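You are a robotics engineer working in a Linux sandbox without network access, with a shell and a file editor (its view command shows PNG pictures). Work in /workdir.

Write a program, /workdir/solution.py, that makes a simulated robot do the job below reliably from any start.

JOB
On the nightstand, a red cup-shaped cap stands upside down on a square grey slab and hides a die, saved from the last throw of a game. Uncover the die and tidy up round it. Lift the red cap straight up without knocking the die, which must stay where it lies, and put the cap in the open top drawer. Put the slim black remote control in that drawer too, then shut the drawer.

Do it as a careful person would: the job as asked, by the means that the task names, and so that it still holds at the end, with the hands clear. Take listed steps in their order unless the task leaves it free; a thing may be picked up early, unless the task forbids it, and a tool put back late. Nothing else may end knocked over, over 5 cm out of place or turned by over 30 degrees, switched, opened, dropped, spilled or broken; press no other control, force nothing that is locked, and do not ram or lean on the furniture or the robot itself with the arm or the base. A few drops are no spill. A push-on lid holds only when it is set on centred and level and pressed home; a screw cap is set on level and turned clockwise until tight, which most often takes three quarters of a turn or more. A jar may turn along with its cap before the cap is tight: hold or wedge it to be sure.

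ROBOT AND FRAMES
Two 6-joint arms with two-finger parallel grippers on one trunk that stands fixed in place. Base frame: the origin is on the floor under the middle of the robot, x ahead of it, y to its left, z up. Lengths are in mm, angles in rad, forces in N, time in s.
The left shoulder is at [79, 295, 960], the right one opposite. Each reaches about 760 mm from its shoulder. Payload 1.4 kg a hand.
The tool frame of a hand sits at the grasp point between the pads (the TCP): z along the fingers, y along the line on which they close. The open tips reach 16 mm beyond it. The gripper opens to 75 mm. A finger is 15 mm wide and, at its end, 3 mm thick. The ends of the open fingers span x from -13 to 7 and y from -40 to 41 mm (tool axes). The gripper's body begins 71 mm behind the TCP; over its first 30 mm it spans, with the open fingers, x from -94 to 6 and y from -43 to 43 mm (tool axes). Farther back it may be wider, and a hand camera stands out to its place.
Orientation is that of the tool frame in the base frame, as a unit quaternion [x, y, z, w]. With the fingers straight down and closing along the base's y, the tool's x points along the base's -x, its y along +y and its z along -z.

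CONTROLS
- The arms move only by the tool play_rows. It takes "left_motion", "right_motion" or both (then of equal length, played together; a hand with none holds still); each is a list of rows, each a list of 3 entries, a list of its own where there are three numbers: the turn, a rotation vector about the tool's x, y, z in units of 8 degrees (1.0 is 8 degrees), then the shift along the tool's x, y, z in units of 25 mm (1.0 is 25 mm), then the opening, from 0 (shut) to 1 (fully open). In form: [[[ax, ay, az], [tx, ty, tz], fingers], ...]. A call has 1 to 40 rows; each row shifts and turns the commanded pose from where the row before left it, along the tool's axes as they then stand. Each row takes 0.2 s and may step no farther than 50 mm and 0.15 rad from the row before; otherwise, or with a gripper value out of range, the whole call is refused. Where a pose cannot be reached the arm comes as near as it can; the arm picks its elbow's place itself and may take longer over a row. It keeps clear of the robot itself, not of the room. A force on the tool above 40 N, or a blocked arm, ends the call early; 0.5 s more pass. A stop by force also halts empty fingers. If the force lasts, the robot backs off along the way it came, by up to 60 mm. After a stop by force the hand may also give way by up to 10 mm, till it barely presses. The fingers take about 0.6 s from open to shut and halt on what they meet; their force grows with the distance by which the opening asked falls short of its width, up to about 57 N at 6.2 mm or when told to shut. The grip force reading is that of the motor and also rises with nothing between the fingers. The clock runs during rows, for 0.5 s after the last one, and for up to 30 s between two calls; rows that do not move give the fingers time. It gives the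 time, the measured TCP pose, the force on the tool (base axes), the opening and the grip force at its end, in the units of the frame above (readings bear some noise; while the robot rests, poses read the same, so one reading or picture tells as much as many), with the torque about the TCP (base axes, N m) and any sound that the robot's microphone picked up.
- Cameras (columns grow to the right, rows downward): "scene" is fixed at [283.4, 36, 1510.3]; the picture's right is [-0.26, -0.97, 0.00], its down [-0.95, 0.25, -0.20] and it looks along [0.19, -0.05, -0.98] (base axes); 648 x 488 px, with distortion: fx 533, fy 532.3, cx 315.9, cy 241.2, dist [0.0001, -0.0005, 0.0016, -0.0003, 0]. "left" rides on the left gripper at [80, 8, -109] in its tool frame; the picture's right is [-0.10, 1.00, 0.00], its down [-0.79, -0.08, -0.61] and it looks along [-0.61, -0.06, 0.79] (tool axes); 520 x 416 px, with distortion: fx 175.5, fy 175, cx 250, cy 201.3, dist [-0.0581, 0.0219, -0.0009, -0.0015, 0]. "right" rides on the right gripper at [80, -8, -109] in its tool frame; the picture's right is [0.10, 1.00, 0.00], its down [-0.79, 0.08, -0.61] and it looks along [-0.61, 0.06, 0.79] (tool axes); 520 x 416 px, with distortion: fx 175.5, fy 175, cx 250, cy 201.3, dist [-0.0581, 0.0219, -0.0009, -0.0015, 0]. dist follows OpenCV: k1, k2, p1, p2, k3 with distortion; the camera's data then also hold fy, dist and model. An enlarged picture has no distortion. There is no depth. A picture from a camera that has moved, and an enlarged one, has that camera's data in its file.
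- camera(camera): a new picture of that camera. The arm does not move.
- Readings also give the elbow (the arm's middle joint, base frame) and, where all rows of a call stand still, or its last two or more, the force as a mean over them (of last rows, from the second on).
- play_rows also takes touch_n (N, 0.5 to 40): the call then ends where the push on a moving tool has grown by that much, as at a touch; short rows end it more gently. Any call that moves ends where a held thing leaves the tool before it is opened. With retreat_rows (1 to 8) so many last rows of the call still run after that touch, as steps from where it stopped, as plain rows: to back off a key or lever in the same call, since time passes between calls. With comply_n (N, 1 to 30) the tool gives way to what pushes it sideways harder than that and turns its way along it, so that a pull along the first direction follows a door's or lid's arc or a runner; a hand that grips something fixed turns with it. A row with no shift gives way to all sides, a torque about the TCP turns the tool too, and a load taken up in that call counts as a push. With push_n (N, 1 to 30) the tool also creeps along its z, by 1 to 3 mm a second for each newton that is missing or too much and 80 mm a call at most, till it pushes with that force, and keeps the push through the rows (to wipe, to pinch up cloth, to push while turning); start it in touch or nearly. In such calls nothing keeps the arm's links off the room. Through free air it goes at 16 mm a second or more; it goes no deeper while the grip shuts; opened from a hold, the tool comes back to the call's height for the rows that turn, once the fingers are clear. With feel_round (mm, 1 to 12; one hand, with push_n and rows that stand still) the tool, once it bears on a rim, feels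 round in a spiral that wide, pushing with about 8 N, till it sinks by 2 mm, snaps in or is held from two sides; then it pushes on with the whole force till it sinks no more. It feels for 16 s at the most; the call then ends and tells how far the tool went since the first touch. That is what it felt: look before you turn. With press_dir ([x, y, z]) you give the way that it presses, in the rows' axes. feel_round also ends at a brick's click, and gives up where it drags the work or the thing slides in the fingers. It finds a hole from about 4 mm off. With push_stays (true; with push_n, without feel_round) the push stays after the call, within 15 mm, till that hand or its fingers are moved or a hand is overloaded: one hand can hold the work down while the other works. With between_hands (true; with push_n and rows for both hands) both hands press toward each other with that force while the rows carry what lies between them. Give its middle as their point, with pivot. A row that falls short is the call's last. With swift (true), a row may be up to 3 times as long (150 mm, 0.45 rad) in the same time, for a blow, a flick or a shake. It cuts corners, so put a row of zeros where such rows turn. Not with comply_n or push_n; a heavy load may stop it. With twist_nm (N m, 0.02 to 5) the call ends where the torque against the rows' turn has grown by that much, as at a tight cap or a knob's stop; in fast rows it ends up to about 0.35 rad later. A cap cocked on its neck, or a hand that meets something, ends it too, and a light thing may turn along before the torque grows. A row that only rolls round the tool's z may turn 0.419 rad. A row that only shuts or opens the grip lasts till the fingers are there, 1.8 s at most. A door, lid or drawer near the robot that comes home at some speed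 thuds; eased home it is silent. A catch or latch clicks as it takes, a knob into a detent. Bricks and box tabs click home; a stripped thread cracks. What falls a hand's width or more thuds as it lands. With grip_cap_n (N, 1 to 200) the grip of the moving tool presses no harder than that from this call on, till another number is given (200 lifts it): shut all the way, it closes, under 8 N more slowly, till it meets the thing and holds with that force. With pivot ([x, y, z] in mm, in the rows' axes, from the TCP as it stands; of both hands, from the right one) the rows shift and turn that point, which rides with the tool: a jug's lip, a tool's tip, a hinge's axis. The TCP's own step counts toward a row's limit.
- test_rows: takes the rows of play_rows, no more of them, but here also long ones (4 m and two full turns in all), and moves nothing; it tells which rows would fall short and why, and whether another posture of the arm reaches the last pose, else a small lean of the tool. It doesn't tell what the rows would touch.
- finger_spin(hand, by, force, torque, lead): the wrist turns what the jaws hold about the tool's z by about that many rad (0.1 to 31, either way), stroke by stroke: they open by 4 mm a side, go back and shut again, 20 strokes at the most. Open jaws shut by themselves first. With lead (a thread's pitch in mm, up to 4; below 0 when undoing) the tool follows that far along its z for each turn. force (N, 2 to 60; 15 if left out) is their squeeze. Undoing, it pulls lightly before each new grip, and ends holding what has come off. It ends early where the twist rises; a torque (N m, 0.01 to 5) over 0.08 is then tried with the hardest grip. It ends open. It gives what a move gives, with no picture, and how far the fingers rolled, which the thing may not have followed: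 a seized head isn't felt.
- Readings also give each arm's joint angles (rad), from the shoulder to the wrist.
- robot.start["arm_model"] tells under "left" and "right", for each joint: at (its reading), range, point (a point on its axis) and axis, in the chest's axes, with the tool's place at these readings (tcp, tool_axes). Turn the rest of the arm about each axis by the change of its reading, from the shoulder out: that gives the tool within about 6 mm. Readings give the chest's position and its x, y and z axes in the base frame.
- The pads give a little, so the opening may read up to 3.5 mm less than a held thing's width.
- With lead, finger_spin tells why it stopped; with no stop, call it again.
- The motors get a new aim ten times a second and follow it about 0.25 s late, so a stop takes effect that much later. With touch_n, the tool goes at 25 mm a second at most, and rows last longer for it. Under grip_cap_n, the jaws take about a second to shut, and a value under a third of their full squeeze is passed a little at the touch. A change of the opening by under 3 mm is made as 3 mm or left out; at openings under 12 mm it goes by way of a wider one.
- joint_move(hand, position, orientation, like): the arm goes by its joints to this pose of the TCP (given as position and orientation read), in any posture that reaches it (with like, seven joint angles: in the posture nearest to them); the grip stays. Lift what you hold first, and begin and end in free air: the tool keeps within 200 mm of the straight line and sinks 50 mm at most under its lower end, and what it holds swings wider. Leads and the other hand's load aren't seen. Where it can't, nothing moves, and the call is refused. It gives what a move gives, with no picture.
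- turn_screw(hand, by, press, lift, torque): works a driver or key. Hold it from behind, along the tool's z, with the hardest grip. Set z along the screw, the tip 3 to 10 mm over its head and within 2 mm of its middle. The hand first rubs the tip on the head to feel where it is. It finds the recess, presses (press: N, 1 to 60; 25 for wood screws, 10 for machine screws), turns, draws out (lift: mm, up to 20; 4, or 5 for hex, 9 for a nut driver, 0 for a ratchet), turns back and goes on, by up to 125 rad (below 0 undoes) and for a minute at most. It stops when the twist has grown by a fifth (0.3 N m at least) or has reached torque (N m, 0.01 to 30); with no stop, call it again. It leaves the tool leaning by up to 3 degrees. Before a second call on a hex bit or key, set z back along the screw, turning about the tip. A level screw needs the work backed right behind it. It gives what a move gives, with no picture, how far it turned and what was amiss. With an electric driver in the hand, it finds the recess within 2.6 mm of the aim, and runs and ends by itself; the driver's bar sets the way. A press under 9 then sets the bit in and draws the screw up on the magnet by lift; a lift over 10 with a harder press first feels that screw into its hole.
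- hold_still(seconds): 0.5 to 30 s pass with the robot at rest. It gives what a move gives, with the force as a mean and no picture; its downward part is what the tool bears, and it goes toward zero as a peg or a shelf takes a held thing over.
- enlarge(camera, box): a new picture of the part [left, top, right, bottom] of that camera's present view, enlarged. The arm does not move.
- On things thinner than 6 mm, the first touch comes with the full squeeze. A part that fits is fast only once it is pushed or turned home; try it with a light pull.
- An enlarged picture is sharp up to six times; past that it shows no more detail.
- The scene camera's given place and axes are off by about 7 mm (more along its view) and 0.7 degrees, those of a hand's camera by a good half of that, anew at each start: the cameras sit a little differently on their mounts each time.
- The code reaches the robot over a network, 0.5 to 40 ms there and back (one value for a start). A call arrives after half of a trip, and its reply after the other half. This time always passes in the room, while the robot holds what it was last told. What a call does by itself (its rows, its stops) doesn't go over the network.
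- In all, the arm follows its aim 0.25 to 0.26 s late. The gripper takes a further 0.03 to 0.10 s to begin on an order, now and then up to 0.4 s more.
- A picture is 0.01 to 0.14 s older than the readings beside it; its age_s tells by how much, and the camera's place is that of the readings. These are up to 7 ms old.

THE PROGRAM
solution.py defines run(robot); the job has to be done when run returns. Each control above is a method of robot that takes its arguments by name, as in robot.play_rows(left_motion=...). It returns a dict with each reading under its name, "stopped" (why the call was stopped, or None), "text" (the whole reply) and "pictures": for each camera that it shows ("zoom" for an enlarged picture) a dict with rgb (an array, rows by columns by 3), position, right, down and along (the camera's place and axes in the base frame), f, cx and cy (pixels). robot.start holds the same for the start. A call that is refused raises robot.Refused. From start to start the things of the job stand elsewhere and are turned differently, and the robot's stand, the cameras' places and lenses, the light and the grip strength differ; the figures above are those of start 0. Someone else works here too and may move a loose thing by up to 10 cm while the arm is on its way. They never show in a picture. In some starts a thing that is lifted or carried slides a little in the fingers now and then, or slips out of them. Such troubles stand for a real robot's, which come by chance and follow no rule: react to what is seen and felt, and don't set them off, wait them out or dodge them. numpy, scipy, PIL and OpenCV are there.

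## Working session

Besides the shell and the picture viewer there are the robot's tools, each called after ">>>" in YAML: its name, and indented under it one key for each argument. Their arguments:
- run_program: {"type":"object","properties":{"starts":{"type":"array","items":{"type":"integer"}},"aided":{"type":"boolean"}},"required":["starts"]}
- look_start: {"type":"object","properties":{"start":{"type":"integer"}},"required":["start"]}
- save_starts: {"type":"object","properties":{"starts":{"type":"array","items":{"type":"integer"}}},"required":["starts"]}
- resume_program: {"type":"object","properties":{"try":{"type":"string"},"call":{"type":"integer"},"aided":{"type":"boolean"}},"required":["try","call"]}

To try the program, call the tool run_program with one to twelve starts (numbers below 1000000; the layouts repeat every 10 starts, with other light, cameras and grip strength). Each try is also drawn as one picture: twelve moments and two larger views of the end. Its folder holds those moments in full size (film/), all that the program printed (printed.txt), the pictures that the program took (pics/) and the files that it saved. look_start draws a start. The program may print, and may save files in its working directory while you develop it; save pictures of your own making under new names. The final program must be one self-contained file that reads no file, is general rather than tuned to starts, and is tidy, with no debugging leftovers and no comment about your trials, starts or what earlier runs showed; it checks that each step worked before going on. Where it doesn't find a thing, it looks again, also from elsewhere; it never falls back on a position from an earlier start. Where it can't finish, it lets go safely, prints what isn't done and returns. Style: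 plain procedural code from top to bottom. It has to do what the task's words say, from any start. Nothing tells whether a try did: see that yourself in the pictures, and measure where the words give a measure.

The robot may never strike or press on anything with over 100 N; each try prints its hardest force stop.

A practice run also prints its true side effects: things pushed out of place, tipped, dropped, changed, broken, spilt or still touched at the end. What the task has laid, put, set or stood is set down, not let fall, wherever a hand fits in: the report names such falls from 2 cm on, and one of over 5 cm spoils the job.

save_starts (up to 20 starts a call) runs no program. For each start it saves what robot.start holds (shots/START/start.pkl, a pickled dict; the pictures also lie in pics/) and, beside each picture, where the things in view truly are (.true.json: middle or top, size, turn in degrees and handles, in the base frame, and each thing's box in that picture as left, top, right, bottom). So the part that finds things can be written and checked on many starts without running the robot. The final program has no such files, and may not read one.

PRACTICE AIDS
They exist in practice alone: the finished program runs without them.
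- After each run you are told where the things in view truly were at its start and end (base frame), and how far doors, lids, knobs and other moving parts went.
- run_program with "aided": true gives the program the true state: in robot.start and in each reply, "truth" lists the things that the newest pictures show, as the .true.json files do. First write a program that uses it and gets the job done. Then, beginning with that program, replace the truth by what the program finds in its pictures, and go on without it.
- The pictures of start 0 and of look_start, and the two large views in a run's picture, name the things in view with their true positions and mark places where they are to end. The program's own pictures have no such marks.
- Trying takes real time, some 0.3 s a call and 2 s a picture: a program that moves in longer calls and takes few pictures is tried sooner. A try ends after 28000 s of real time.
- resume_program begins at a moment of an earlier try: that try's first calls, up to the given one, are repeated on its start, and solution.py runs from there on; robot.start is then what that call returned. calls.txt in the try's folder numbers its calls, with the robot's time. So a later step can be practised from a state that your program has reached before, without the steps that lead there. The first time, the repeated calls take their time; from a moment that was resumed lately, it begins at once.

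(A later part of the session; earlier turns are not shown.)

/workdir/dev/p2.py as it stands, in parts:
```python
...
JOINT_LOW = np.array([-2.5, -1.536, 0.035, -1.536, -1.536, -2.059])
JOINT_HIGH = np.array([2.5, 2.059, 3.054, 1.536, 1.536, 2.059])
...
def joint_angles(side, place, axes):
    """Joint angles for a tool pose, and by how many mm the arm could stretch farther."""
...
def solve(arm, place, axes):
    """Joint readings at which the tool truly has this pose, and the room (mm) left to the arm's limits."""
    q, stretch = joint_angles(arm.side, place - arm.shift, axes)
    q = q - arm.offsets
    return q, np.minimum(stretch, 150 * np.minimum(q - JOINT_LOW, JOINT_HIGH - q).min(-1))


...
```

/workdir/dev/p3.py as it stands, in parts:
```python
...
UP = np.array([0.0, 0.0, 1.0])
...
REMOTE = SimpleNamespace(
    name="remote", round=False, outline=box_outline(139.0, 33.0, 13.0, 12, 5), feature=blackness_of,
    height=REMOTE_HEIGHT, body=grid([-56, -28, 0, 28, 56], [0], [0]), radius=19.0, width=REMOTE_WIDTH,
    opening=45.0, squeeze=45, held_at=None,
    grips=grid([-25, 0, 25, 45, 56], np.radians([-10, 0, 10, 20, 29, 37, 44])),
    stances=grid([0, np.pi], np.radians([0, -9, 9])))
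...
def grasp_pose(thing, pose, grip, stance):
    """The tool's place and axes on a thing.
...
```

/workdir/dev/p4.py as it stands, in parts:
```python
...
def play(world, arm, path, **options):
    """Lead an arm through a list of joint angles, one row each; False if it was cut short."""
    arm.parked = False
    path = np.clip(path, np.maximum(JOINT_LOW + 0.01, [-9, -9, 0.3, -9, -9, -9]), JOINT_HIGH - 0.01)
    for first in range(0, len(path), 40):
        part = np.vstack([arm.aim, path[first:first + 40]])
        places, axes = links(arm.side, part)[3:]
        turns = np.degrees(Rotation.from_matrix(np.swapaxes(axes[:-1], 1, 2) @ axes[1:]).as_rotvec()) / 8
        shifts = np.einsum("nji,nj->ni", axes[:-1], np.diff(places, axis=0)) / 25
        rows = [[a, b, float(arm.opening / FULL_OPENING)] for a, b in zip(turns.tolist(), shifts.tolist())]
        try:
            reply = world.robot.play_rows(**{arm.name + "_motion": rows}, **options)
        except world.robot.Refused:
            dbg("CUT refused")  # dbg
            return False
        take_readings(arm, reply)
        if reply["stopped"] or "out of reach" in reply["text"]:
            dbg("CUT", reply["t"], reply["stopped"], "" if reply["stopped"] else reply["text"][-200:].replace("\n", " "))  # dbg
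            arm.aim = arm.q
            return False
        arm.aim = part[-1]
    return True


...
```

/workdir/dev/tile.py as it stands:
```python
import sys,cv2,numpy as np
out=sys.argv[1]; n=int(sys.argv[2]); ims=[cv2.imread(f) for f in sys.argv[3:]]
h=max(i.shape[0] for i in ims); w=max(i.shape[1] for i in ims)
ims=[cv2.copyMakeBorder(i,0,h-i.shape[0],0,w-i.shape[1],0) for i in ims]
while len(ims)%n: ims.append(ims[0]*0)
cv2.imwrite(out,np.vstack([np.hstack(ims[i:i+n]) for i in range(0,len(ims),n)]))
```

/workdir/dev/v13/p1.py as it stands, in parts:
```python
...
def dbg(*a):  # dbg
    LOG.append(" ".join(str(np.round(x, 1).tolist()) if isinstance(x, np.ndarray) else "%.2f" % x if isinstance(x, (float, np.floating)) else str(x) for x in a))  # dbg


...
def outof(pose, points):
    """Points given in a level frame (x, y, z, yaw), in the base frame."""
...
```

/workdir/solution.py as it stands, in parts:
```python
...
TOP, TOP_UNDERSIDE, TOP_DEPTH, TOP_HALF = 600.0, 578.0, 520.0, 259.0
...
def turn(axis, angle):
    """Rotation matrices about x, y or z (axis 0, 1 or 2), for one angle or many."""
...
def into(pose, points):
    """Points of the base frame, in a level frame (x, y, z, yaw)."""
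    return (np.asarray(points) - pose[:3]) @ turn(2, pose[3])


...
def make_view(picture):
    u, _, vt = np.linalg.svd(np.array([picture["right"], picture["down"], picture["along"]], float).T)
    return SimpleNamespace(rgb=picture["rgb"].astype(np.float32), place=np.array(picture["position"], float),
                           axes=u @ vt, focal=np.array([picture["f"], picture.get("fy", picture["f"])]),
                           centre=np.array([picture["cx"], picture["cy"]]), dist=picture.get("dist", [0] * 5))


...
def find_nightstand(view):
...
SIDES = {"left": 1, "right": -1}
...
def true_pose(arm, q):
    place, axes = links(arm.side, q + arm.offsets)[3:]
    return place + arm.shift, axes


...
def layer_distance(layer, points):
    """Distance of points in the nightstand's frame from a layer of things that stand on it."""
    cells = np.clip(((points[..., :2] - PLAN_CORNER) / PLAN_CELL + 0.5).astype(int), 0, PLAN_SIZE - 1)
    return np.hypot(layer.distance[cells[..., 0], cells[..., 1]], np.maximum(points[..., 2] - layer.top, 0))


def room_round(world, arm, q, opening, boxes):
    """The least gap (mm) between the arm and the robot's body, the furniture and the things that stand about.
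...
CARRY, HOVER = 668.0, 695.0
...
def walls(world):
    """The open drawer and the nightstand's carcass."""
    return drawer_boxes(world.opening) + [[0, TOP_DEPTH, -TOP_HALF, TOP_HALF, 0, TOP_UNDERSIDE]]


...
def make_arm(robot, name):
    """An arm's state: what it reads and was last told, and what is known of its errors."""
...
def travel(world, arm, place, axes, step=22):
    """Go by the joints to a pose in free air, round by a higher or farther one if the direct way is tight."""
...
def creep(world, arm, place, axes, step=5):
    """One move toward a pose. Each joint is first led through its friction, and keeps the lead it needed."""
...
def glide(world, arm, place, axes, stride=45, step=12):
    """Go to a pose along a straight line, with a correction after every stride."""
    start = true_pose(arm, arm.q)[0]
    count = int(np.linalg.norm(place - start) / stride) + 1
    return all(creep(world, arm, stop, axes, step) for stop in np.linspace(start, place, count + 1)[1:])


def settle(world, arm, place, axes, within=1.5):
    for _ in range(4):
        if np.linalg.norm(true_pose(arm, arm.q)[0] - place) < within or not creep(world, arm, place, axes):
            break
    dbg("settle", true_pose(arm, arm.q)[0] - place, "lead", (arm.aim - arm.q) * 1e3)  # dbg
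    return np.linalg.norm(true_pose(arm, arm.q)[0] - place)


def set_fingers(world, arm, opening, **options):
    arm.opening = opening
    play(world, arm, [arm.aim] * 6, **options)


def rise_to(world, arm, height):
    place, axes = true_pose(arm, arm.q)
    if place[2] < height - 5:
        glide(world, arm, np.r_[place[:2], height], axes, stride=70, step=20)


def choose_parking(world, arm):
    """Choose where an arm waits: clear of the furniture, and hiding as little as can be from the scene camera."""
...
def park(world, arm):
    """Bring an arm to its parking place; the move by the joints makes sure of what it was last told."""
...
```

>>> run_program:
  starts: [21,16,32,23,27]

```text
start 21: the program ran to its end; ended at 341 s after 186 calls; force stops 0; side effects: none; picture: runs/018_start21/film.png
truly, at the start (base frame, mm): lid middle [544.0, 177.0, 644.0], turned 135.0 degrees; top nightstand drawer compartment top [524.0, -94.0, 437.0], turned -45.0 degrees; television remote middle [677.0, 203.0, 607.0], turned -154.0 degrees; top nightstand drawer middle [524.0, -93.0, 469.0], slid to 270.0 (shut 0.0, open 330.0); plaster model base middle [544.0, 177.0, 609.0], turned 135.0 degrees
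truly, at the end (base frame, mm): lid middle [703.0, 109.0, 463.0], turned 85.0 degrees; television remote middle [634.0, 53.0, 445.0], turned -165.0 degrees; top nightstand drawer middle [715.0, 97.0, 469.0], slid to -0.0 (shut 0.0, open 330.0); die middle [544.0, 177.0, 626.0], turned 135.0 degrees; plaster model base middle [544.0, 177.0, 609.0], turned 135.0 degrees
truly, parts that move: top nightstand drawer slides from 0 (shut) to 330 (open) mm: 270 at the start, -0 to 270 on the way, -0 at the end; remote louder button slides from 0 (shut) to 2 (open) mm: -0 at the start, -0 to -0 on the way, -0 at the end; remote source button slides from 0 (shut) to 2 (open) mm: -0 at the start, -0 to -0 on the way, -0 at the end; remote quieter button slides from 0 (shut) to 2 (open) mm: -0 at the start, -0 to -0 on the way, -0 at the end; remote power button slides from 0 (shut) to 2 (open) mm: -0 at the start, -0 to -0 on the way, -0 at the end; handheld console power button slides from 0 (shut) to 2 (open) mm: -0 at the start, -0 to -0 on the way, -0 at the end; handheld console right thumb stick turns from 0 (shut) to 20 (open) degrees: -0 at the start, -0 to -0 on the way, -0 at the end; handheld console left thumb stick turns from 0 (shut) to 20 (open) degrees: -0 at the start, -0 to -0 on the way, -0 at the end

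start 16: the program ran to its end; ended at 277 s after 146 calls; force stops 0; side effects: none; picture: runs/018_start16/film.png
truly, at the start (base frame, mm): lid middle [474.0, 177.0, 644.0], turned 135.0 degrees; top nightstand drawer compartment top [453.0, -94.0, 437.0], turned -45.0 degrees; television remote middle [575.0, 213.0, 607.0], turned -145.0 degrees; top nightstand drawer middle [453.0, -93.0, 469.0], slid to 270.0 (shut 0.0, open 330.0); nickel middle [328.0, -116.0, 438.0], turned 35.0 degrees; nickel middle [357.0, -87.0, 438.0], turned -102.0 degrees; oat bar middle [462.0, -217.0, 445.0], turned -46.0 degrees; nickel middle [388.0, -58.0, 438.0], turned -11.0 degrees; dime middle [297.0, -87.0, 438.0], turned 3.0 degrees; dime middle [330.0, -58.0, 438.0], turned -9.0 degrees; dime middle [356.0, -27.0, 438.0], turned -110.0 degrees; nickel middle [416.0, -28.0, 438.0], turned 28.0 degrees; quarter middle [269.0, -59.0, 438.0], turned -28.0 degrees; oat bar middle [523.0, -161.0, 445.0], turned -39.0 degrees; quarter middle [299.0, -28.0, 438.0], turned 30.0 degrees; dime middle [389.0, 2.0, 438.0], turned -114.0 degrees
truly, at the end (base frame, mm): lid middle [635.0, 107.0, 463.0], turned 79.0 degrees; television remote middle [560.0, 102.0, 446.0], turned 180.0 degrees; top nightstand drawer middle [644.0, 97.0, 469.0], slid to 0.0 (shut 0.0, open 330.0); die middle [474.0, 177.0, 626.0], turned 135.0 degrees; plaster model base middle [474.0, 177.0, 609.0], turned 135.0 degrees
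truly, parts that move: top nightstand drawer slides from 0 (shut) to 330 (open) mm: 270 at the start, -0 to 270 on the way, 0 at the end; remote quieter button slides from 0 (shut) to 2 (open) mm: -0 at the start, -0 to -0 on the way, -0 at the end; remote louder button slides from 0 (shut) to 2 (open) mm: -0 at the start, -0 to -0 on the way, -0 at the end; remote source button slides from 0 (shut) to 2 (open) mm: -0 at the start, -0 to -0 on the way, -0 at the end; remote power button slides from 0 (shut) to 2 (open) mm: -0 at the start, -0 to -0 on the way, -0 at the end; handheld console power button slides from 0 (shut) to 2 (open) mm: -0 at the start, -0 to -0 on the way, -0 at the end; handheld console right thumb stick turns from 0 (shut) to 20 (open) degrees: -0 at the start, -0 to -0 on the way, -0 at the end; handheld console left thumb stick turns from 0 (shut) to 20 (open) degrees: -0 at the start, -0 to -0 on the way, -0 at the end

start 32: the program ran to its end; ended at 384 s after 209 calls; force stops 0; side effects: none; picture: runs/018_start32/film.png
truly, at the start (base frame, mm): lid middle [660.0, 140.0, 644.0], turned 90.0 degrees; top nightstand drawer compartment top [454.0, -37.0, 437.0], turned -90.0 degrees; television remote middle [697.0, 57.0, 607.0], turned -85.0 degrees; top nightstand drawer middle [455.0, -37.0, 469.0], slid to 270.0 (shut 0.0, open 330.0); plaster model base middle [660.0, 140.0, 609.0], turned 90.0 degrees; remote quieter button middle [658.0, 53.0, 616.0], slid to -0.0 (shut 0.0, open 2.0); remote louder button middle [681.0, 55.0, 616.0], slid to -0.0 (shut 0.0, open 2.0); quarter middle [391.0, 119.0, 438.0], turned -15.0 degrees; quarter middle [349.0, 118.0, 438.0], turned -73.0 degrees; remote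 source button middle [704.0, 58.0, 616.0], slid to -0.0 (shut 0.0, open 2.0); quarter middle [435.0, 118.0, 438.0], turned -154.0 degrees; dime middle [348.0, 79.0, 438.0], turned -42.0 degrees; dime middle [393.0, 76.0, 438.0], turned -54.0 degrees; dime middle [433.0, 79.0, 438.0], turned -155.0 degrees; nickel middle [391.0, 37.0, 438.0], turned -147.0 degrees; nickel middle [349.0, 36.0, 438.0], turned -10.0 degrees
truly, at the end (base frame, mm): lid middle [720.0, -18.0, 463.0], turned 50.0 degrees; television remote middle [654.0, 41.0, 446.0], turned 164.0 degrees; top nightstand drawer middle [725.0, -37.0, 469.0], slid to 0.0 (shut 0.0, open 330.0); die middle [660.0, 140.0, 626.0], turned 90.0 degrees
truly, parts that move: top nightstand drawer slides from 0 (shut) to 330 (open) mm: 270 at the start, -0 to 270 on the way, 0 at the end; remote quieter button slides from 0 (shut) to 2 (open) mm: -0 at the start, -0 to -0 on the way, -0 at the end; remote louder button slides from 0 (shut) to 2 (open) mm: -0 at the start, -0 to -0 on the way, -0 at the end; remote source button slides from 0 (shut) to 2 (open) mm: -0 at the start, -0 to -0 on the way, -0 at the end; handheld console power button slides from 0 (shut) to 2 (open) mm: -0 at the start, -0 to -0 on the way, -0 at the end; remote power button slides from 0 (shut) to 2 (open) mm: -0 at the start, -0 to -0 on the way, -0 at the end; handheld console right thumb stick turns from 0 (shut) to 20 (open) degrees: -0 at the start, -0 to -0 on the way, -0 at the end; handheld console right stick base turns from 0 (shut) to 20 (open) degrees: 0 at the start, 0 to 0 on the way, 0 at the end

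start 23: the program ran to its end; ended at 471 s after 254 calls; force stops 0; side effects: none; picture: runs/018_start23/film.png
truly, at the start (base frame, mm): lid middle [610.0, 140.0, 644.0], turned 90.0 degrees; top nightstand drawer compartment top [404.0, -37.0, 437.0], turned -90.0 degrees; television remote middle [682.0, 37.0, 607.0], turned 93.0 degrees; top nightstand drawer middle [405.0, -37.0, 469.0], slid to 270.0 (shut 0.0, open 330.0); plaster model base middle [610.0, 140.0, 609.0], turned 90.0 degrees; remote power button middle [652.0, 36.0, 616.0], slid to -0.0 (shut 0.0, open 2.0); remote source button middle [675.0, 37.0, 616.0], slid to -0.0 (shut 0.0, open 2.0); remote louder button middle [698.0, 38.0, 616.0], slid to -0.0 (shut 0.0, open 2.0); quarter middle [427.0, 118.0, 438.0], turned -65.0 degrees; handheld console power button middle [651.0, -51.0, 620.0], slid to -0.0 (shut 0.0, open 2.0); quarter middle [385.0, 118.0, 438.0], turned -154.0 degrees; remote quieter button middle [721.0, 39.0, 616.0], slid to -0.0 (shut 0.0, open 2.0); quarter middle [341.0, 119.0, 438.0], turned -15.0 degrees; dime middle [426.0, 77.0, 438.0], turned -159.0 degrees; dime middle [383.0, 79.0, 438.0], turned -155.0 degrees; quarter middle [299.0, 118.0, 438.0], turned -73.0 degrees
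truly, at the end (base frame, mm): lid middle [675.0, -18.0, 463.0], turned 53.0 degrees; television remote middle [608.0, 44.0, 446.0], turned -16.0 degrees; top nightstand drawer middle [675.0, -37.0, 469.0], slid to -0.0 (shut 0.0, open 330.0); die middle [610.0, 140.0, 626.0], turned 90.0 degrees
truly, parts that move: top nightstand drawer slides from 0 (shut) to 330 (open) mm: 270 at the start, -0 to 270 on the way, -0 at the end; remote power button slides from 0 (shut) to 2 (open) mm: -0 at the start, -0 to -0 on the way, -0 at the end; remote source button slides from 0 (shut) to 2 (open) mm: -0 at the start, -0 to -0 on the way, -0 at the end; remote louder button slides from 0 (shut) to 2 (open) mm: -0 at the start, -0 to -0 on the way, -0 at the end; handheld console power button slides from 0 (shut) to 2 (open) mm: -0 at the start, -0 to -0 on the way, -0 at the end; remote quieter button slides from 0 (shut) to 2 (open) mm: -0 at the start, -0 to -0 on the way, -0 at the end; handheld console left thumb stick turns from 0 (shut) to 20 (open) degrees: -0 at the start, -0 to -0 on the way, -0 at the end; handheld console right thumb stick turns from 0 (shut) to 20 (open) degrees: -0 at the start, -0 to -0 on the way, -0 at the end
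The remote slipped out of the fingers.

start 27: the program ran to its end; ended at 307 s after 161 calls; force stops 0; side effects: none; picture: runs/018_start27/film.png
truly, at the start (base frame, mm): lid middle [610.0, 140.0, 644.0], turned 90.0 degrees; top nightstand drawer compartment top [404.0, -37.0, 437.0], turned -90.0 degrees; television remote middle [633.0, 5.0, 607.0], turned 132.0 degrees; top nightstand drawer middle [405.0, -37.0, 469.0], slid to 270.0 (shut 0.0, open 330.0); plaster model base middle [610.0, 140.0, 609.0], turned 90.0 degrees; remote power button middle [611.0, -15.0, 616.0], slid to -0.0 (shut 0.0, open 2.0); handheld console power button middle [651.0, -51.0, 620.0], slid to -0.0 (shut 0.0, open 2.0); handheld console middle [671.0, -126.0, 611.0], turned 92.0 degrees; remote source button middle [628.0, 0.0, 616.0], slid to -0.0 (shut 0.0, open 2.0); oat bar middle [406.0, -134.0, 445.0], turned -84.0 degrees; remote louder button middle [645.0, 16.0, 616.0], slid to -0.0 (shut 0.0, open 2.0); remote quieter button middle [662.0, 31.0, 616.0], slid to -0.0 (shut 0.0, open 2.0); oat bar middle [324.0, -130.0, 445.0], turned -91.0 degrees; handheld console right thumb stick middle [689.0, -50.0, 623.0], turned to -0.0 degrees (shut 0.0, open 20.0); oat bar middle [482.0, -127.0, 445.0], turned -87.0 degrees; quarter middle [427.0, 118.0, 438.0], turned -65.0 degrees
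truly, at the end (base frame, mm): lid middle [670.0, -16.0, 463.0], turned 51.0 degrees; television remote middle [596.0, 28.0, 446.0], turned -179.0 degrees; top nightstand drawer middle [675.0, -37.0, 469.0], slid to -0.0 (shut 0.0, open 330.0); die middle [610.0, 140.0, 626.0], turned 90.0 degrees
truly, parts that move: top nightstand drawer slides from 0 (shut) to 330 (open) mm: 270 at the start, -0 to 270 on the way, -0 at the end; remote power button slides from 0 (shut) to 2 (open) mm: -0 at the start, -0 to -0 on the way, -0 at the end; handheld console power button slides from 0 (shut) to 2 (open) mm: -0 at the start, -0 to -0 on the way, -0 at the end; remote source button slides from 0 (shut) to 2 (open) mm: -0 at the start, -0 to -0 on the way, -0 at the end; remote louder button slides from 0 (shut) to 2 (open) mm: -0 at the start, -0 to -0 on the way, -0 at the end; remote quieter button slides from 0 (shut) to 2 (open) mm: -0 at the start, -0 to -0 on the way, -0 at the end; handheld console right thumb stick turns from 0 (shut) to 20 (open) degrees: -0 at the start, -0 to -0 on the way, -0 at the end; handheld console left thumb stick turns from 0 (shut) to 20 (open) degrees: -0 at the start, -0 to -0 on the way, -0 at the end
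```

```bash
cd /workdir; cat > dev/brief.py <<'EOF'
import sys,re,numpy as np
for d in sys.argv[1:]:
    L=open(d+'/dbg.txt').read().split('\n'); s=''
    for i,l in enumerate(L[:-1]):
        w=l.split()
        if l.startswith('plan'): s+='\n  %s %s d%s t%s r%s'%(w[1][:3],w[4][0],w[6][:-3],w[8][:-3],w[3])
        if l.startswith('stroke'): s+='\n  stroke %s %s %s>%s'%(w[1][0],w[2][:-3],w[4][:-3],w[6][:-3])
        if l.startswith('opening felt'): s+=' felt %s seen %s'%(w[2],w[4])
        if l.startswith('gripped'): s+=' g%s %s'%(w[1],''.join(w[2:]))
        if l.startswith('lead at'): s+=' lead%d'%np.abs(eval(l[13:])).max()
        if l.startswith(('CUT','MISS','PUT')): s+=' <'+l[:70]+'>'
        if 'no match' in l: s+=' nomatch'
        if l.startswith('SOUND'): s+=' '+w[-1]
        if l.startswith('travel') and float(w[-1])<12: s+=' room'+w[-1]
        if l.startswith('find') and (float(w[-1])<0.65 or 'edge' in l): s+=' find(%s %s)'%(w[1],w[-1])
        if l.startswith('   lift') and not L[i+1].startswith('   lift'):
            j=i; m=0
            while L[j].startswith('   lift'): m=max(m,np.hypot(*eval(L[j][8:L[j].index(']')+1])[:2])); j-=1
            s+=' side%.1f'%m
        if l.startswith('   lower') and not L[i+1].startswith('   lower'): s+=' low%s'%l.split(']')[0].split()[-1]
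    print(d[5:],s)
EOF
python3 dev/brief.py runs/018_*
```

```text
018_start16 
  cap r d0 t44 r0.98 lead16 g54.00 [0.4,-2.7,-3.4] side3.4 low-3.1
  rem l d0 t29 r0.98 low-1.3 lead41 g33.30 [4.0,1.2,-0.8] side5.6 nomatch low2.2
  stroke r 0 273>0 thud felt 2.33 seen 34.00
018_start21 
  cap l d0 t31 r2.10 lead19 g53.80 [2.4,0.2,2.9] side4.8 low0.8
  cap r d0 t44 r1.72 lead11 g54.30 [-0.2,-0.1,-2.2] side3.0 low1.1
  rem l d0 t44 r1.77 find(remote 0.62) low-1.1 lead11 g34.70 [6.3,-2.0,-1.7] side3.5 nomatch low24.9
  stroke r 0 270>0 thud felt 0.00 seen 36.00
018_start23 
  cap l d0 t44 r1.89 lead19 g54.00 [0.3,-1.2,0.5] side2.5 low-0.9
  rem l d56 t44 r1.73 low-1.5 lead18 g33.40 [3.7,-1.3,-1.7] side5.7 <CUT 157.10 stopped in row 6 (left hand): the held thing left the tool;> find(remote-edge 0.53)
  rem l d56 t44 r1.73 low-0.7 lead11 g33.40 [4.0,0.2,0.2] side6.5 low-1.7
  rem r d-25 t20 r0.53 low-1.9 lead26 g33.10 [1.4,0.6,-1.9] side7.2 low4.1
  stroke r 44 274>100 felt 101.27 seen 106.00
  stroke l 0 106>39 felt 41.82 seen 29.00
  stroke r 0 41>0 thud felt 0.00 seen 30.00
018_start27 
  cap l d0 t44 r1.51 lead21 g53.20 [-0.4,-0.7,0.0] side2.9 low-4.9
  rem r d56 t37 r1.18 low-1.2 lead29 g33.50 [4.6,3.8,0.5] side4.7 nomatch low-1.5
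  stroke r 44 275>101 felt 102.53 seen 20.00
  stroke l 0 102>0 thud felt 0.00 seen 20.00
018_start32 
  cap l d0 t44 r2.28 lead18 g53.70 [1.6,1.3,1.7] side5.4 low-3.1
  rem l d56 t44 r2.01 low-2.6 lead15 g33.30 [5.1,0.6,-1.8] side4.4 low-2.5
  rem l d0 t0 r0.91 low-1.9 lead22 g34.50 [3.7,-1.9,-1.2] side4.9 low5.5
  stroke r 44 270>99 felt 101.02 seen 107.00
  stroke r 0 107>0 thud felt 0.00 seen 25.00
```

```bash
cd /workdir; n=$(grep -n "plan remote" runs/018_start21/dbg.txt | cut -d: -f1); sed -n "$n,$((n+48))p" runs/018_start21/dbg.txt | cut -c1-150; ls runs/018_start21/film; ls runs/018_start21/pics/*left.png | tail -4;  python3 dev/tile.py /tmp/a.png 3 $(ls runs/018_start21/pics/*left.png | tail -2) runs/018_start21/film/08*.png runs/018_start21/film/09*.png $(ls runs/018_start21/pics/*zoom.png | tail -2)
```

```text
plan remote risk 1.77 left d 0.00 tilt 44.00 final [-158.0, 36.0, 437.0]
   uvz [247.8, 101.5, 600.0] head 295.78 roll -9.00 reach 20.54 room 18.85
   uvz [-158.0, 36.0, 437.0] head 284.51 roll 0.00 reach 9.60 room 11.17
travel left path 0 room 20
look left (134, 147) surprise [-3.5, -2.8, 0.6] [-0.3, 0.3, 0.0] shift [22.2, -0.9, -0.7] offs [-0.0, 0.6, -0.4, 4.1, -1.6, -1.4]
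find remote [248.0, 105.8, 600.0] yaw 115.82 score 0.66
   moved by [-2.9, 3.2] 0.04
look left (66, 76) surprise [-3.6, -3.2, 0.5] [-0.0, -0.0, -0.2] shift [22.1, -1.4, 7.9] offs [-0.2, 1.5, -0.2, 3.0, -1.6, -1.4]
find remote [246.7, 101.2, 600.0] yaw 115.45 score 0.62
   moved by [2.3, -4.1] -0.37
   lower [-0.4, -0.4, 2.1] held 0.00 F [-15.0, 1.3, 6.3]
   lower [-0.1, -0.4, -1.7] held 0.00 F [-7.3, 0.9, 3.8]
   lower [3.1, -0.5, -1.8] held 3.92 F [-8.7, 1.0, 4.6]
   lower [5.5, -1.3, -1.1] held 8.67 F [6.3, 0.2, 1.5]
lead at grip [-6.9, 11.6, 5.7, -1.9, -9.7, 4.5]
gripped 34.70 [6.3, -2.0, -1.7]
   lift [-1.4, 0.4, 2.5] 34.70
   lift [-2.5, -0.3, 3.8] 33.40
   lift [-1.3, 3.3, 11.9] 33.40
   lift [-2.3, 0.5, 29.6] 33.40
travel left path 0 room 20
look left no match
settle [0.4, 0.5, -0.1] lead [-5.9, -24.7, 2.6, -12.6, 1.3, -3.9]
   lower [1.0, -3.2, 10.0] held 3.93 F [-6.0, 7.8, 9.7]
   lower [3.5, -1.0, 10.2] held 8.05 F [-4.9, 4.3, 7.9]
   lower [4.2, -5.9, 13.4] held 15.30 F [3.1, -2.0, -1.2]
   lower [-1.5, 1.9, 8.1] held 0.00 F [-0.3, -0.5, -4.5]
   lower [16.6, -11.0, 24.9] held 20.83 F [1.6, 0.0, 0.1]
travel left path 0 room 20
slab [136.8, 176.7, 600.0] 0.90
survey opening 270.00
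find remote [-159.2, 24.5, 437.0] yaw 106.25 score 0.80
stroke right 0.00 from 270.00 to 0.00 uvz [4.8, -93.5, 544.2] z [7.9, -2.1, -5.7] room 13.53
travel right path 0 room 20
   push left 271.26 off [0.1, 0.1] F 2.61 0.00 False
   push left 247.25 off [-0.1, -3.9] F 5.10 0.00 False
   push left 217.58 off [0.3, -4.4] F 4.60 0.00 False
   push left 187.12 off [1.0, -5.2] F 4.58 0.00 False
   push left 158.64 off [0.8, -5.4] F 4.44 0.00 False
   push left 128.70 off [1.6, -5.5] F 5.38 0.00 False
   push left 99.08 off [1.0, -5.2] F 6.66 0.00 False
   push left 69.61 off [1.9, -6.1] F 6.94 0.00 False
   push left 39.80 off [3.1, -6.0] F 8.44 0.00 False
   push left 30.38 off [2.8, -6.4] F 8.29 0.00 False
   push left 24.26 off [2.4, -6.0] F 7.29 0.00 False
   push left 18.36 off [2.6, -6.5] F 8.51 0.00 False
   push left 8.44 off [5.4, -4.5] F 5.05 0.00 False
SOUND 316.00 heard: thud
   push left -2.24 off [5.1, 2.6] F 6.74 0.00 True
00_0s.png
01_14s.png
02_37s.png
03_63s.png
04_83s.png
05_100s.png
06_137s.png
07_165s.png
08_205s.png
09_241s.png
10_292s.png
11_341s.png
runs/018_start21/pics/137_left.png
runs/018_start21/pics/141_left.png
runs/018_start21/pics/150_left.png
runs/018_start21/pics/159_left.png
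```

View /tmp/a.png

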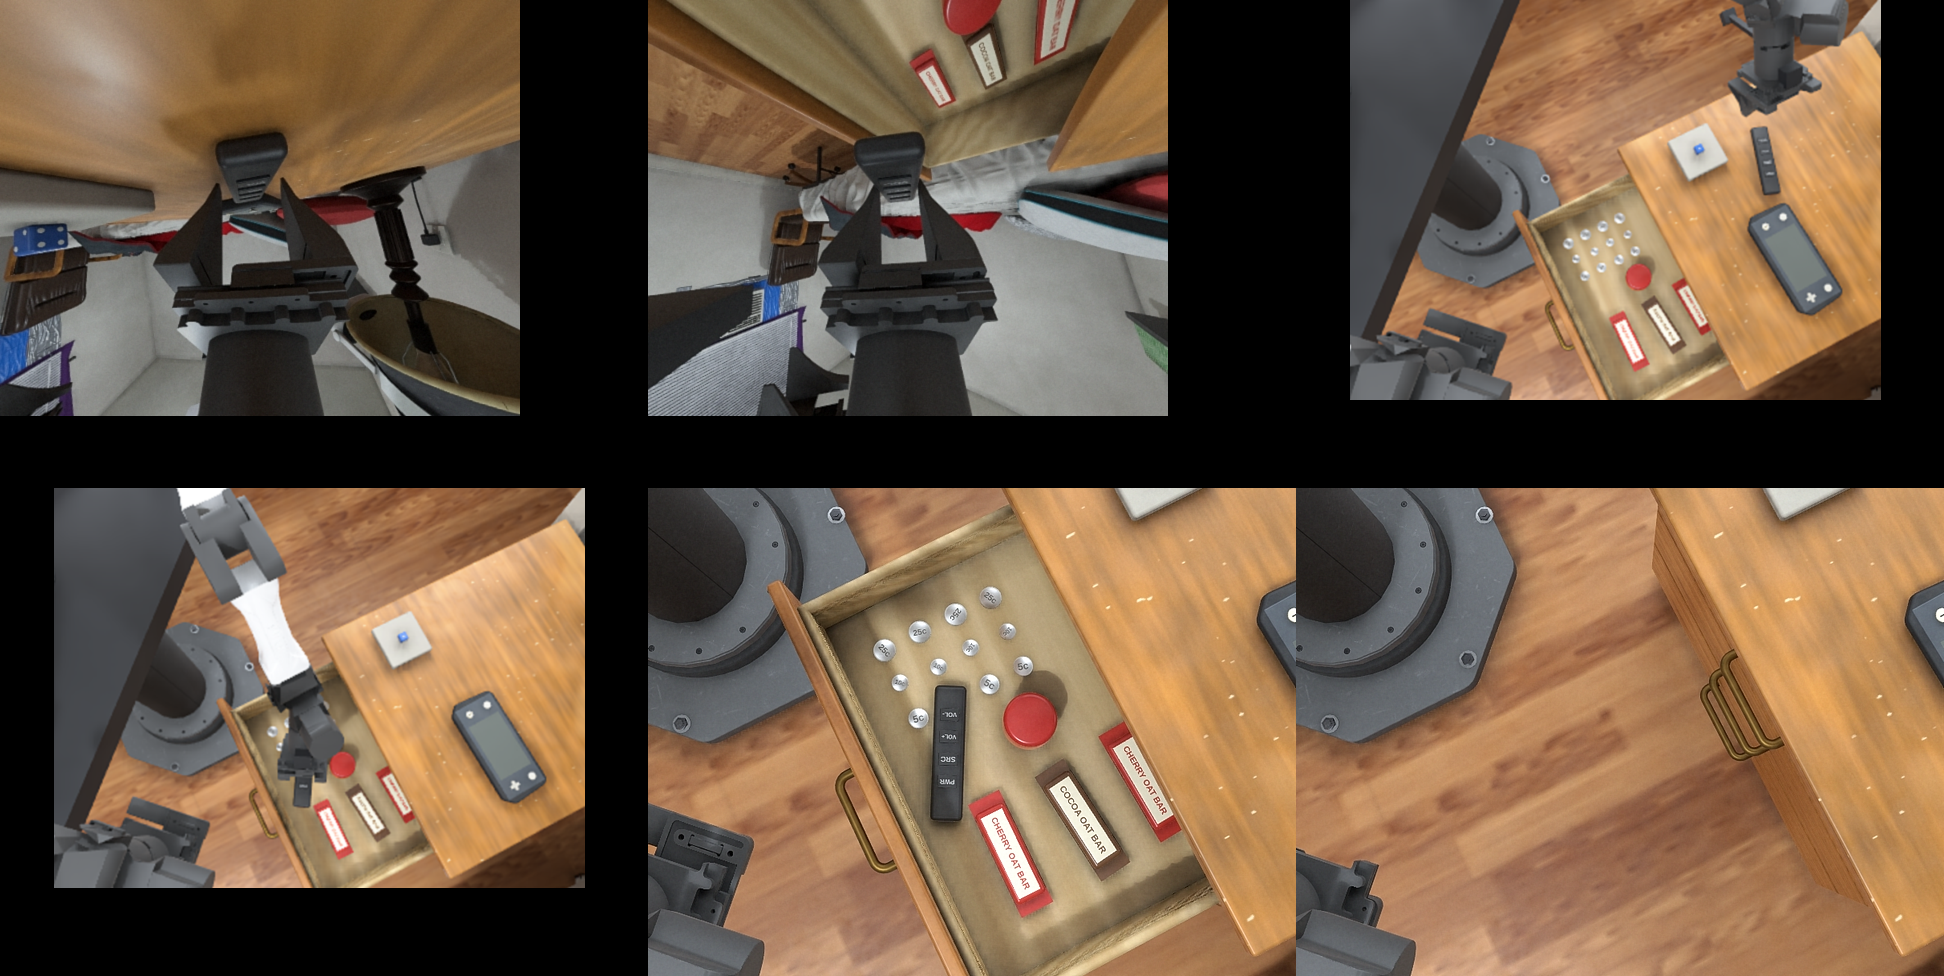

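```bash
cd /workdir; grep "^stand" runs/018_start21/dbg.txt; cat > /tmp/q.py <<'EOF'
exec(open('dev/p1.py').read()+open('dev/p2.py').read()+open('dev/p3.py').read())
import re
L=open('runs/018_start21/dbg.txt').read().split('\n')
l=[x for x in L if x.startswith('stand')][-1]; xy=eval(l[6:l.index(']')+1]); st=np.r_[xy,0,np.radians(float(l.split(']')[1].split()[0]))]
arm=SimpleNamespace(side=1,shift=np.array([22.1,-1.4,7.9]),offsets=np.radians([-0.2,1.5,-0.2,3.0,-1.6,-1.4]))
pose=np.r_[outof(st,[-158,36,437]),np.radians(284.51)]
p,a=grasp_pose(REMOTE,pose,[0,np.radians(44)],np.zeros(2))
for dz in (30,14,5,0,-5,-10,-20):
    q,r=solve(arm,p+dz*UP,a); print(dz,q.round(3),r.round(1),joint_angles(1,p+dz*UP-arm.shift,a)[1].round(1))
print(JOINT_LOW,JOINT_HIGH)
EOF
python3 /tmp/q.py; grep -n " 2[34][0-9]\.[0-9] s" runs/018_start21/calls.txt
```

```text
stand [580.5, -41.5] 44.52 0.51 opening 269.00
stand [580.6, -41.5] 44.51 0.58 opening 269.00
30 [-0.783  1.862  0.809 -0.298  0.388  0.425] 20.4 20.4
14 [-0.783  1.959  0.664 -0.25   0.388  0.425] 11.3 11.3
5 [-0.783  2.028  0.55  -0.206  0.388  0.425] 4.6 6.1
0 [-0.783  2.079  0.462 -0.169  0.388  0.425] -3.0 3.1
-5 [-0.783  2.177  0.278 -0.082  0.388  0.425] -17.7 0.1
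-10 [-0.783  2.201  0.244 -0.073  0.388  0.425] -21.3 -3.0
-20 [-0.783  2.216  0.244 -0.088  0.388  0.425] -23.6 -9.1
[-2.5   -1.536  0.035 -1.536 -1.536 -2.059] [2.5   2.059 3.054 1.536 1.536 2.059]
132:132 236.3 s play_rows
133:133 236.3 s camera
134:134 237.9 s play_rows
135:135 239.5 s play_rows
136:136 241.0 s play_rows
137:137 242.6 s play_rows
138:138 244.3 s play_rows
139:139 246.7 s play_rows
140:140 248.0 s play_rows
141:141 249.2 s play_rows
```

```bash
cd /workdir; cat dev/p[1-4].py > solution.py; cat >> solution.py <<'EOF'


def run(robot):
    world = SimpleNamespace(robot=robot, arms=[make_arm(robot, name) for name in SIDES], layers=[], slab=None, barred=[])
    world.scene = make_view(robot.start["pictures"]["scene"])
    world.stand = find_nightstand(world.scene)[0]; world.opening = 270
    for a in world.arms: choose_parking(world, a); park(world, a)
    arm = world.arms[0]
    place, axes = true_pose(arm, np.array([0.9, 2.079, 0.462, -0.169, 0.388, 0.425]))
    travel(world, arm, place + 230 * UP, axes)
    for rep in range(2):
        glide(world, arm, place + 40 * UP, axes)
        for k in range(13):
            h = true_pose(arm, arm.q)[0][2]
            ok = creep(world, arm, np.r_[place[:2], h - 4], axes)
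            print(k, ok, (true_pose(arm, arm.q)[0] - place).round(1), "q", arm.q[1:4].round(3), "lead", ((arm.aim - arm.q)[1:4] * 1e3).round(), "F", arm.force[2])
            if not ok or true_pose(arm, arm.q)[0][2] > h + 10: break
        glide(world, arm, place + 130 * UP, axes)
        place, axes = true_pose(arm, np.array([0.9, 1.85, 0.35, 0.1, 0.388, 0.425]))
EOF
```

```text
(no output)
```

>>> run_program:
  starts: [21]
  aided: true

```text
start 21: the program ran to its end; ended at 83 s after 48 calls; force stops 0; side effects: none; picture: runs/019_start21/film.png
truly, at the start (base frame, mm): lid middle [544.0, 177.0, 644.0], turned 135.0 degrees; top nightstand drawer compartment top [524.0, -94.0, 437.0], turned -45.0 degrees; television remote middle [677.0, 203.0, 607.0], turned -154.0 degrees; top nightstand drawer middle [524.0, -93.0, 469.0], slid to 270.0 (shut 0.0, open 330.0); plaster model base middle [544.0, 177.0, 609.0], turned 135.0 degrees
truly, at the end (base frame, mm): lid middle [544.0, 177.0, 644.0], turned 135.0 degrees; top nightstand drawer compartment top [524.0, -94.0, 437.0], turned -45.0 degrees; television remote middle [677.0, 203.0, 607.0], turned -154.0 degrees; top nightstand drawer middle [524.0, -93.0, 469.0], slid to 270.0 (shut 0.0, open 330.0)
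truly, parts that move: top nightstand drawer slides from 0 (shut) to 330 (open) mm: 270 at the start, 270 to 270 on the way, 270 at the end; remote quieter button slides from 0 (shut) to 2 (open) mm: -0 at the start, -0 to -0 on the way, -0 at the end; remote louder button slides from 0 (shut) to 2 (open) mm: -0 at the start, -0 to -0 on the way, -0 at the end
0 True [ 0.6  1.4 39.8] q [ 1.822  0.85  -0.3  ] lead [ 21. -19.  19.] F 2.4
1 True [ 0.   0.2 35. ] q [ 1.841  0.831 -0.3  ] lead [ 15. -11.  -6.] F 5.9
2 True [ 0.   0.2 31.6] q [ 1.859  0.806 -0.293] lead [ 17. -12.   2.] F 4.8
3 True [-0.1  0.1 26.9] q [ 1.883  0.775 -0.288] lead [13. -8.  5.] F 6.6
4 True [ 0.5  0.7 24.3] q [ 1.902  0.745 -0.279] lead [ 17. -12.  10.] F 8.8
5 True [-0.7  0.2 19.9] q [ 1.922  0.721 -0.274] lead [ 16. -15.  17.] F -0.1
6 True [ 1.3 -3.2 15.1] q [ 1.948  0.677 -0.246] lead [ 17. -17.  10.] F 6.7
7 True [-0.3 -1.5  9.9] q [ 1.983  0.627 -0.236] lead [ 15. -19.  12.] F 9.7
8 True [2.3 0.6 8.1] q [ 2.018  0.56  -0.211] lead [ 20. -20.  14.] F 10.1
9 True [ 6.6 10.4 17.6] q [ 2.021  0.513 -0.182] lead [28. -1. -3.] F 4.5
10 True [-2.2 -3.3 10.7] q [ 1.963  0.667 -0.25 ] lead [-12.  -9.   2.] F 0.9
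11 True [ 1.2 -1.1  8. ] q [ 2.004  0.592 -0.227] lead [ 24. -31.  16.] F 6.1
12 True [ 8.1  9.6 17.7] q [ 2.021  0.515 -0.188] lead [ 28. -15.   6.] F 7.7
0 True [ 1.2 -1.2 36.6] q [1.628 0.663 0.01 ] lead [ 24. -26.  20.] F 2.6
1 True [-1.7  0.3 30.1] q [1.653 0.635 0.017] lead [ 16. -17.  13.] F 6.6
2 True [ 1.7 -0.6 28.7] q [1.67  0.607 0.024] lead [ 22. -16.   6.] F 1.2
3 True [ 0.4  1.6 26. ] q [1.682 0.599 0.012] lead [ 22. -15.   3.] F -1.3
4 True [ 1.8 -1.5 22.6] q [1.691 0.592 0.014] lead [ 26. -25.  11.] F 2.3
5 True [ 0.8 -0.8 16.1] q [1.728 0.539 0.033] lead [11. -4.  6.] F 6.6
6 True [-0.9 -0.7 11.9] q [1.74  0.531 0.03 ] lead [ 24. -28.  17.] F 4.2
7 True [ 3.2 -1.7  9.3] q [1.773 0.476 0.045] lead [ 29. -38.  27.] F 3.9
8 True [ 0.1 -1.2  4.9] q [1.801 0.428 0.077] lead [ 26. -29.  16.] F 4.1
9 True [-0.2 -1.5 -0.2] q [1.833 0.384 0.087] lead [ 32. -44.  21.] F 3.8
10 True [-18.7 -22.8 -41.4] q [1.908 0.349 0.141] lead [ 35. -49.  28.] F 4.3
11 True [-28.4 -39.  -81.3] q [1.976 0.389 0.028] lead [ 44. -89.  44.] F -1.7
12 True [-25.5 -31.4 -81.8] q [ 2.016  0.342 -0.021] lead [ 33. -42.  27.] F 0.5
```

```bash
cd /workdir; sed -n '/^def run(robot):/,$p' solution.py | awk '/^def run/{n++} n==2' > dev/exp3.py; python3 - <<'EOF'
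def sub(f, pairs):
    s=open(f).read()
    for a,b in pairs:
        assert s.count(a)==1,(f,a,s.count(a))
        s=s.replace(a,b)
    open(f,'w').write(s)
sub('dev/p4.py',[
('''    path = np.clip(path, np.maximum(JOINT_LOW + 0.01, [-9, -9, 0.3, -9, -9, -9]), JOINT_HIGH - 0.01)
''','''    # At the end of its reach the arm stays a little bent, with the hand on the same line from the shoulder.
    bend = [max(0.32 - q[2], 2 * (q[1] - JOINT_HIGH[1] + 0.01), 0) for q in path]
    path = np.clip(path + np.outer(bend, [0, -0.5, 1, -0.5, 0, 0]), JOINT_LOW + 0.01, JOINT_HIGH - 0.01)
'''),
])
EOF
sed -i 's/range(13)/range(15)/; s/print(k, ok,/k > 7 and print(k, ok,/' dev/exp3.py; cat dev/p[1-4].py > solution.py; echo >> solution.py; cat dev/exp3.py >> solution.py
```

```text
(no output)
```

>>> run_program:
  starts: [21]
  aided: true

```text
start 21: the program ran to its end; ended at 87 s after 51 calls; force stops 0; side effects: none; picture: runs/020_start21/film.png
truly, at the start (base frame, mm): lid middle [544.0, 177.0, 644.0], turned 135.0 degrees; top nightstand drawer compartment top [524.0, -94.0, 437.0], turned -45.0 degrees; television remote middle [677.0, 203.0, 607.0], turned -154.0 degrees; top nightstand drawer middle [524.0, -93.0, 469.0], slid to 270.0 (shut 0.0, open 330.0); plaster model base middle [544.0, 177.0, 609.0], turned 135.0 degrees
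truly, at the end (base frame, mm): lid middle [544.0, 177.0, 644.0], turned 135.0 degrees; top nightstand drawer compartment top [524.0, -94.0, 437.0], turned -45.0 degrees; television remote middle [677.0, 203.0, 607.0], turned -154.0 degrees; top nightstand drawer middle [524.0, -93.0, 469.0], slid to 270.0 (shut 0.0, open 330.0)
truly, parts that move: top nightstand drawer slides from 0 (shut) to 330 (open) mm: 270 at the start, 270 to 270 on the way, 270 at the end; remote quieter button slides from 0 (shut) to 2 (open) mm: -0 at the start, -0 to -0 on the way, -0 at the end; remote louder button slides from 0 (shut) to 2 (open) mm: -0 at the start, -0 to -0 on the way, -0 at the end
8 True [1.  3.5 8.8] q [ 2.021  0.548 -0.201] lead [ 28. -16.   8.] F 8.9
9 True [2.2 3.2 9.7] q [ 2.021  0.545 -0.199] lead [28.  3. -5.] F 10.2
10 True [-3.1 -2.8  2. ] q [ 2.023  0.576 -0.222] lead [26. -9.  6.] F 2.8
11 True [-1.7 -3.7  1.7] q [ 2.023  0.578 -0.227] lead [26. -8.  3.] F 2.5
12 True [-4.6 -3.9 -0. ] q [ 2.023  0.585 -0.23 ] lead [ 26. -13.   2.] F 4.9
13 True [-2.7 -2.9  2.1] q [ 2.021  0.583 -0.232] lead [ 28. -12.  -0.] F 2.2
14 True [-2.7 -2.9  2.1] q [ 2.021  0.583 -0.232] lead [ 28. -11.   3.] F 2.8
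8 True [ 0.3 -2.   3.4] q [1.796 0.449 0.056] lead [ 34. -52.  32.] F 3.4
9 True [-3.4 -2.  -6.1] q [1.855 0.358 0.099] lead [ 19. -38.  21.] F 3.7
10 True [-0.5 -3.  -7.3] q [1.862 0.356 0.082] lead [ 20. -36.  18.] F -2.2
11 True [-1.   0.6 -4.6] q [1.876 0.319 0.099] lead [11.  1. -4.] F 1.7
12 True [ -3.6  -6.9 -15.3] q [1.866 0.374 0.073] lead [ 24. -54.  28.] F -3.6
13 True [ -3.9  -1.9 -13.9] q [1.883 0.344 0.068] lead [ 13. -24.  14.] F -5.3
14 True [ -5.8  -9.8 -23.1] q [1.864 0.414 0.033] lead [ 33. -94.  53.] F -3.9
```

```bash
cd /workdir; cat > dev/exp4.py <<'EOF'


_put_down = put_down
DONE = []
def put_down(world, thing, move):
    arm = move.arm
    if thing.name == "remote" and not DONE and (MODE == "edge" or move.goal[2] < TOP):
        DONE.append(1)
        if MODE == "drop":
            place, axes = grasp_pose(thing, move.goal, move.grip, move.leave)
            travel(world, arm, place + (CARRY - move.goal[2]) * UP, axes, step=18)
        else:
            best = None
            for u, v, h, r in itertools.product((50, 70), range(-140, 141, 20), range(0, 360, 15), (-80, 80)):
                mid = outof(world.stand, [u, v, TOP + 24])
                axes = turn(2, np.radians(h)) @ turn(0, np.radians(r)) @ turn(1, np.pi - move.grip[1])
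                place = mid - move.grip[0] * turn(2, np.radians(h))[:, 0] - axes @ [0, 0, 10]
                q, room = solve(arm, place, axes)
                if room < 15: continue
                body = into(world.stand, outof(np.r_[mid, np.radians(h)], REMOTE.body))
                if body[:, 0].min() < 35: continue
                room = min(room, room_round(world, arm, q, 45, walls(world)), min(layer_distance(l, body * [1, 1, 0]).min() for l in world.layers) - 20)
                if best is None or room > best[0]: best = room, place, axes
            print("edge room", best and best[0])
            place = best[1] + max(0, 8 - best[0]) * UP
            travel(world, arm, place + 90 * UP, best[2], step=18); glide(world, arm, place, best[2]); settle(world, arm, place, best[2])
        set_fingers(world, arm, 60.0)
        rise_to(world, arm, 720)
        set_fingers(world, arm, 0.0)
        return False
    return _put_down(world, thing, move)
EOF
cat dev/p[1-4].py dev/exp4.py > solution.py; echo 'MODE = "drop"' >> solution.py
```

```text
(no output)
```

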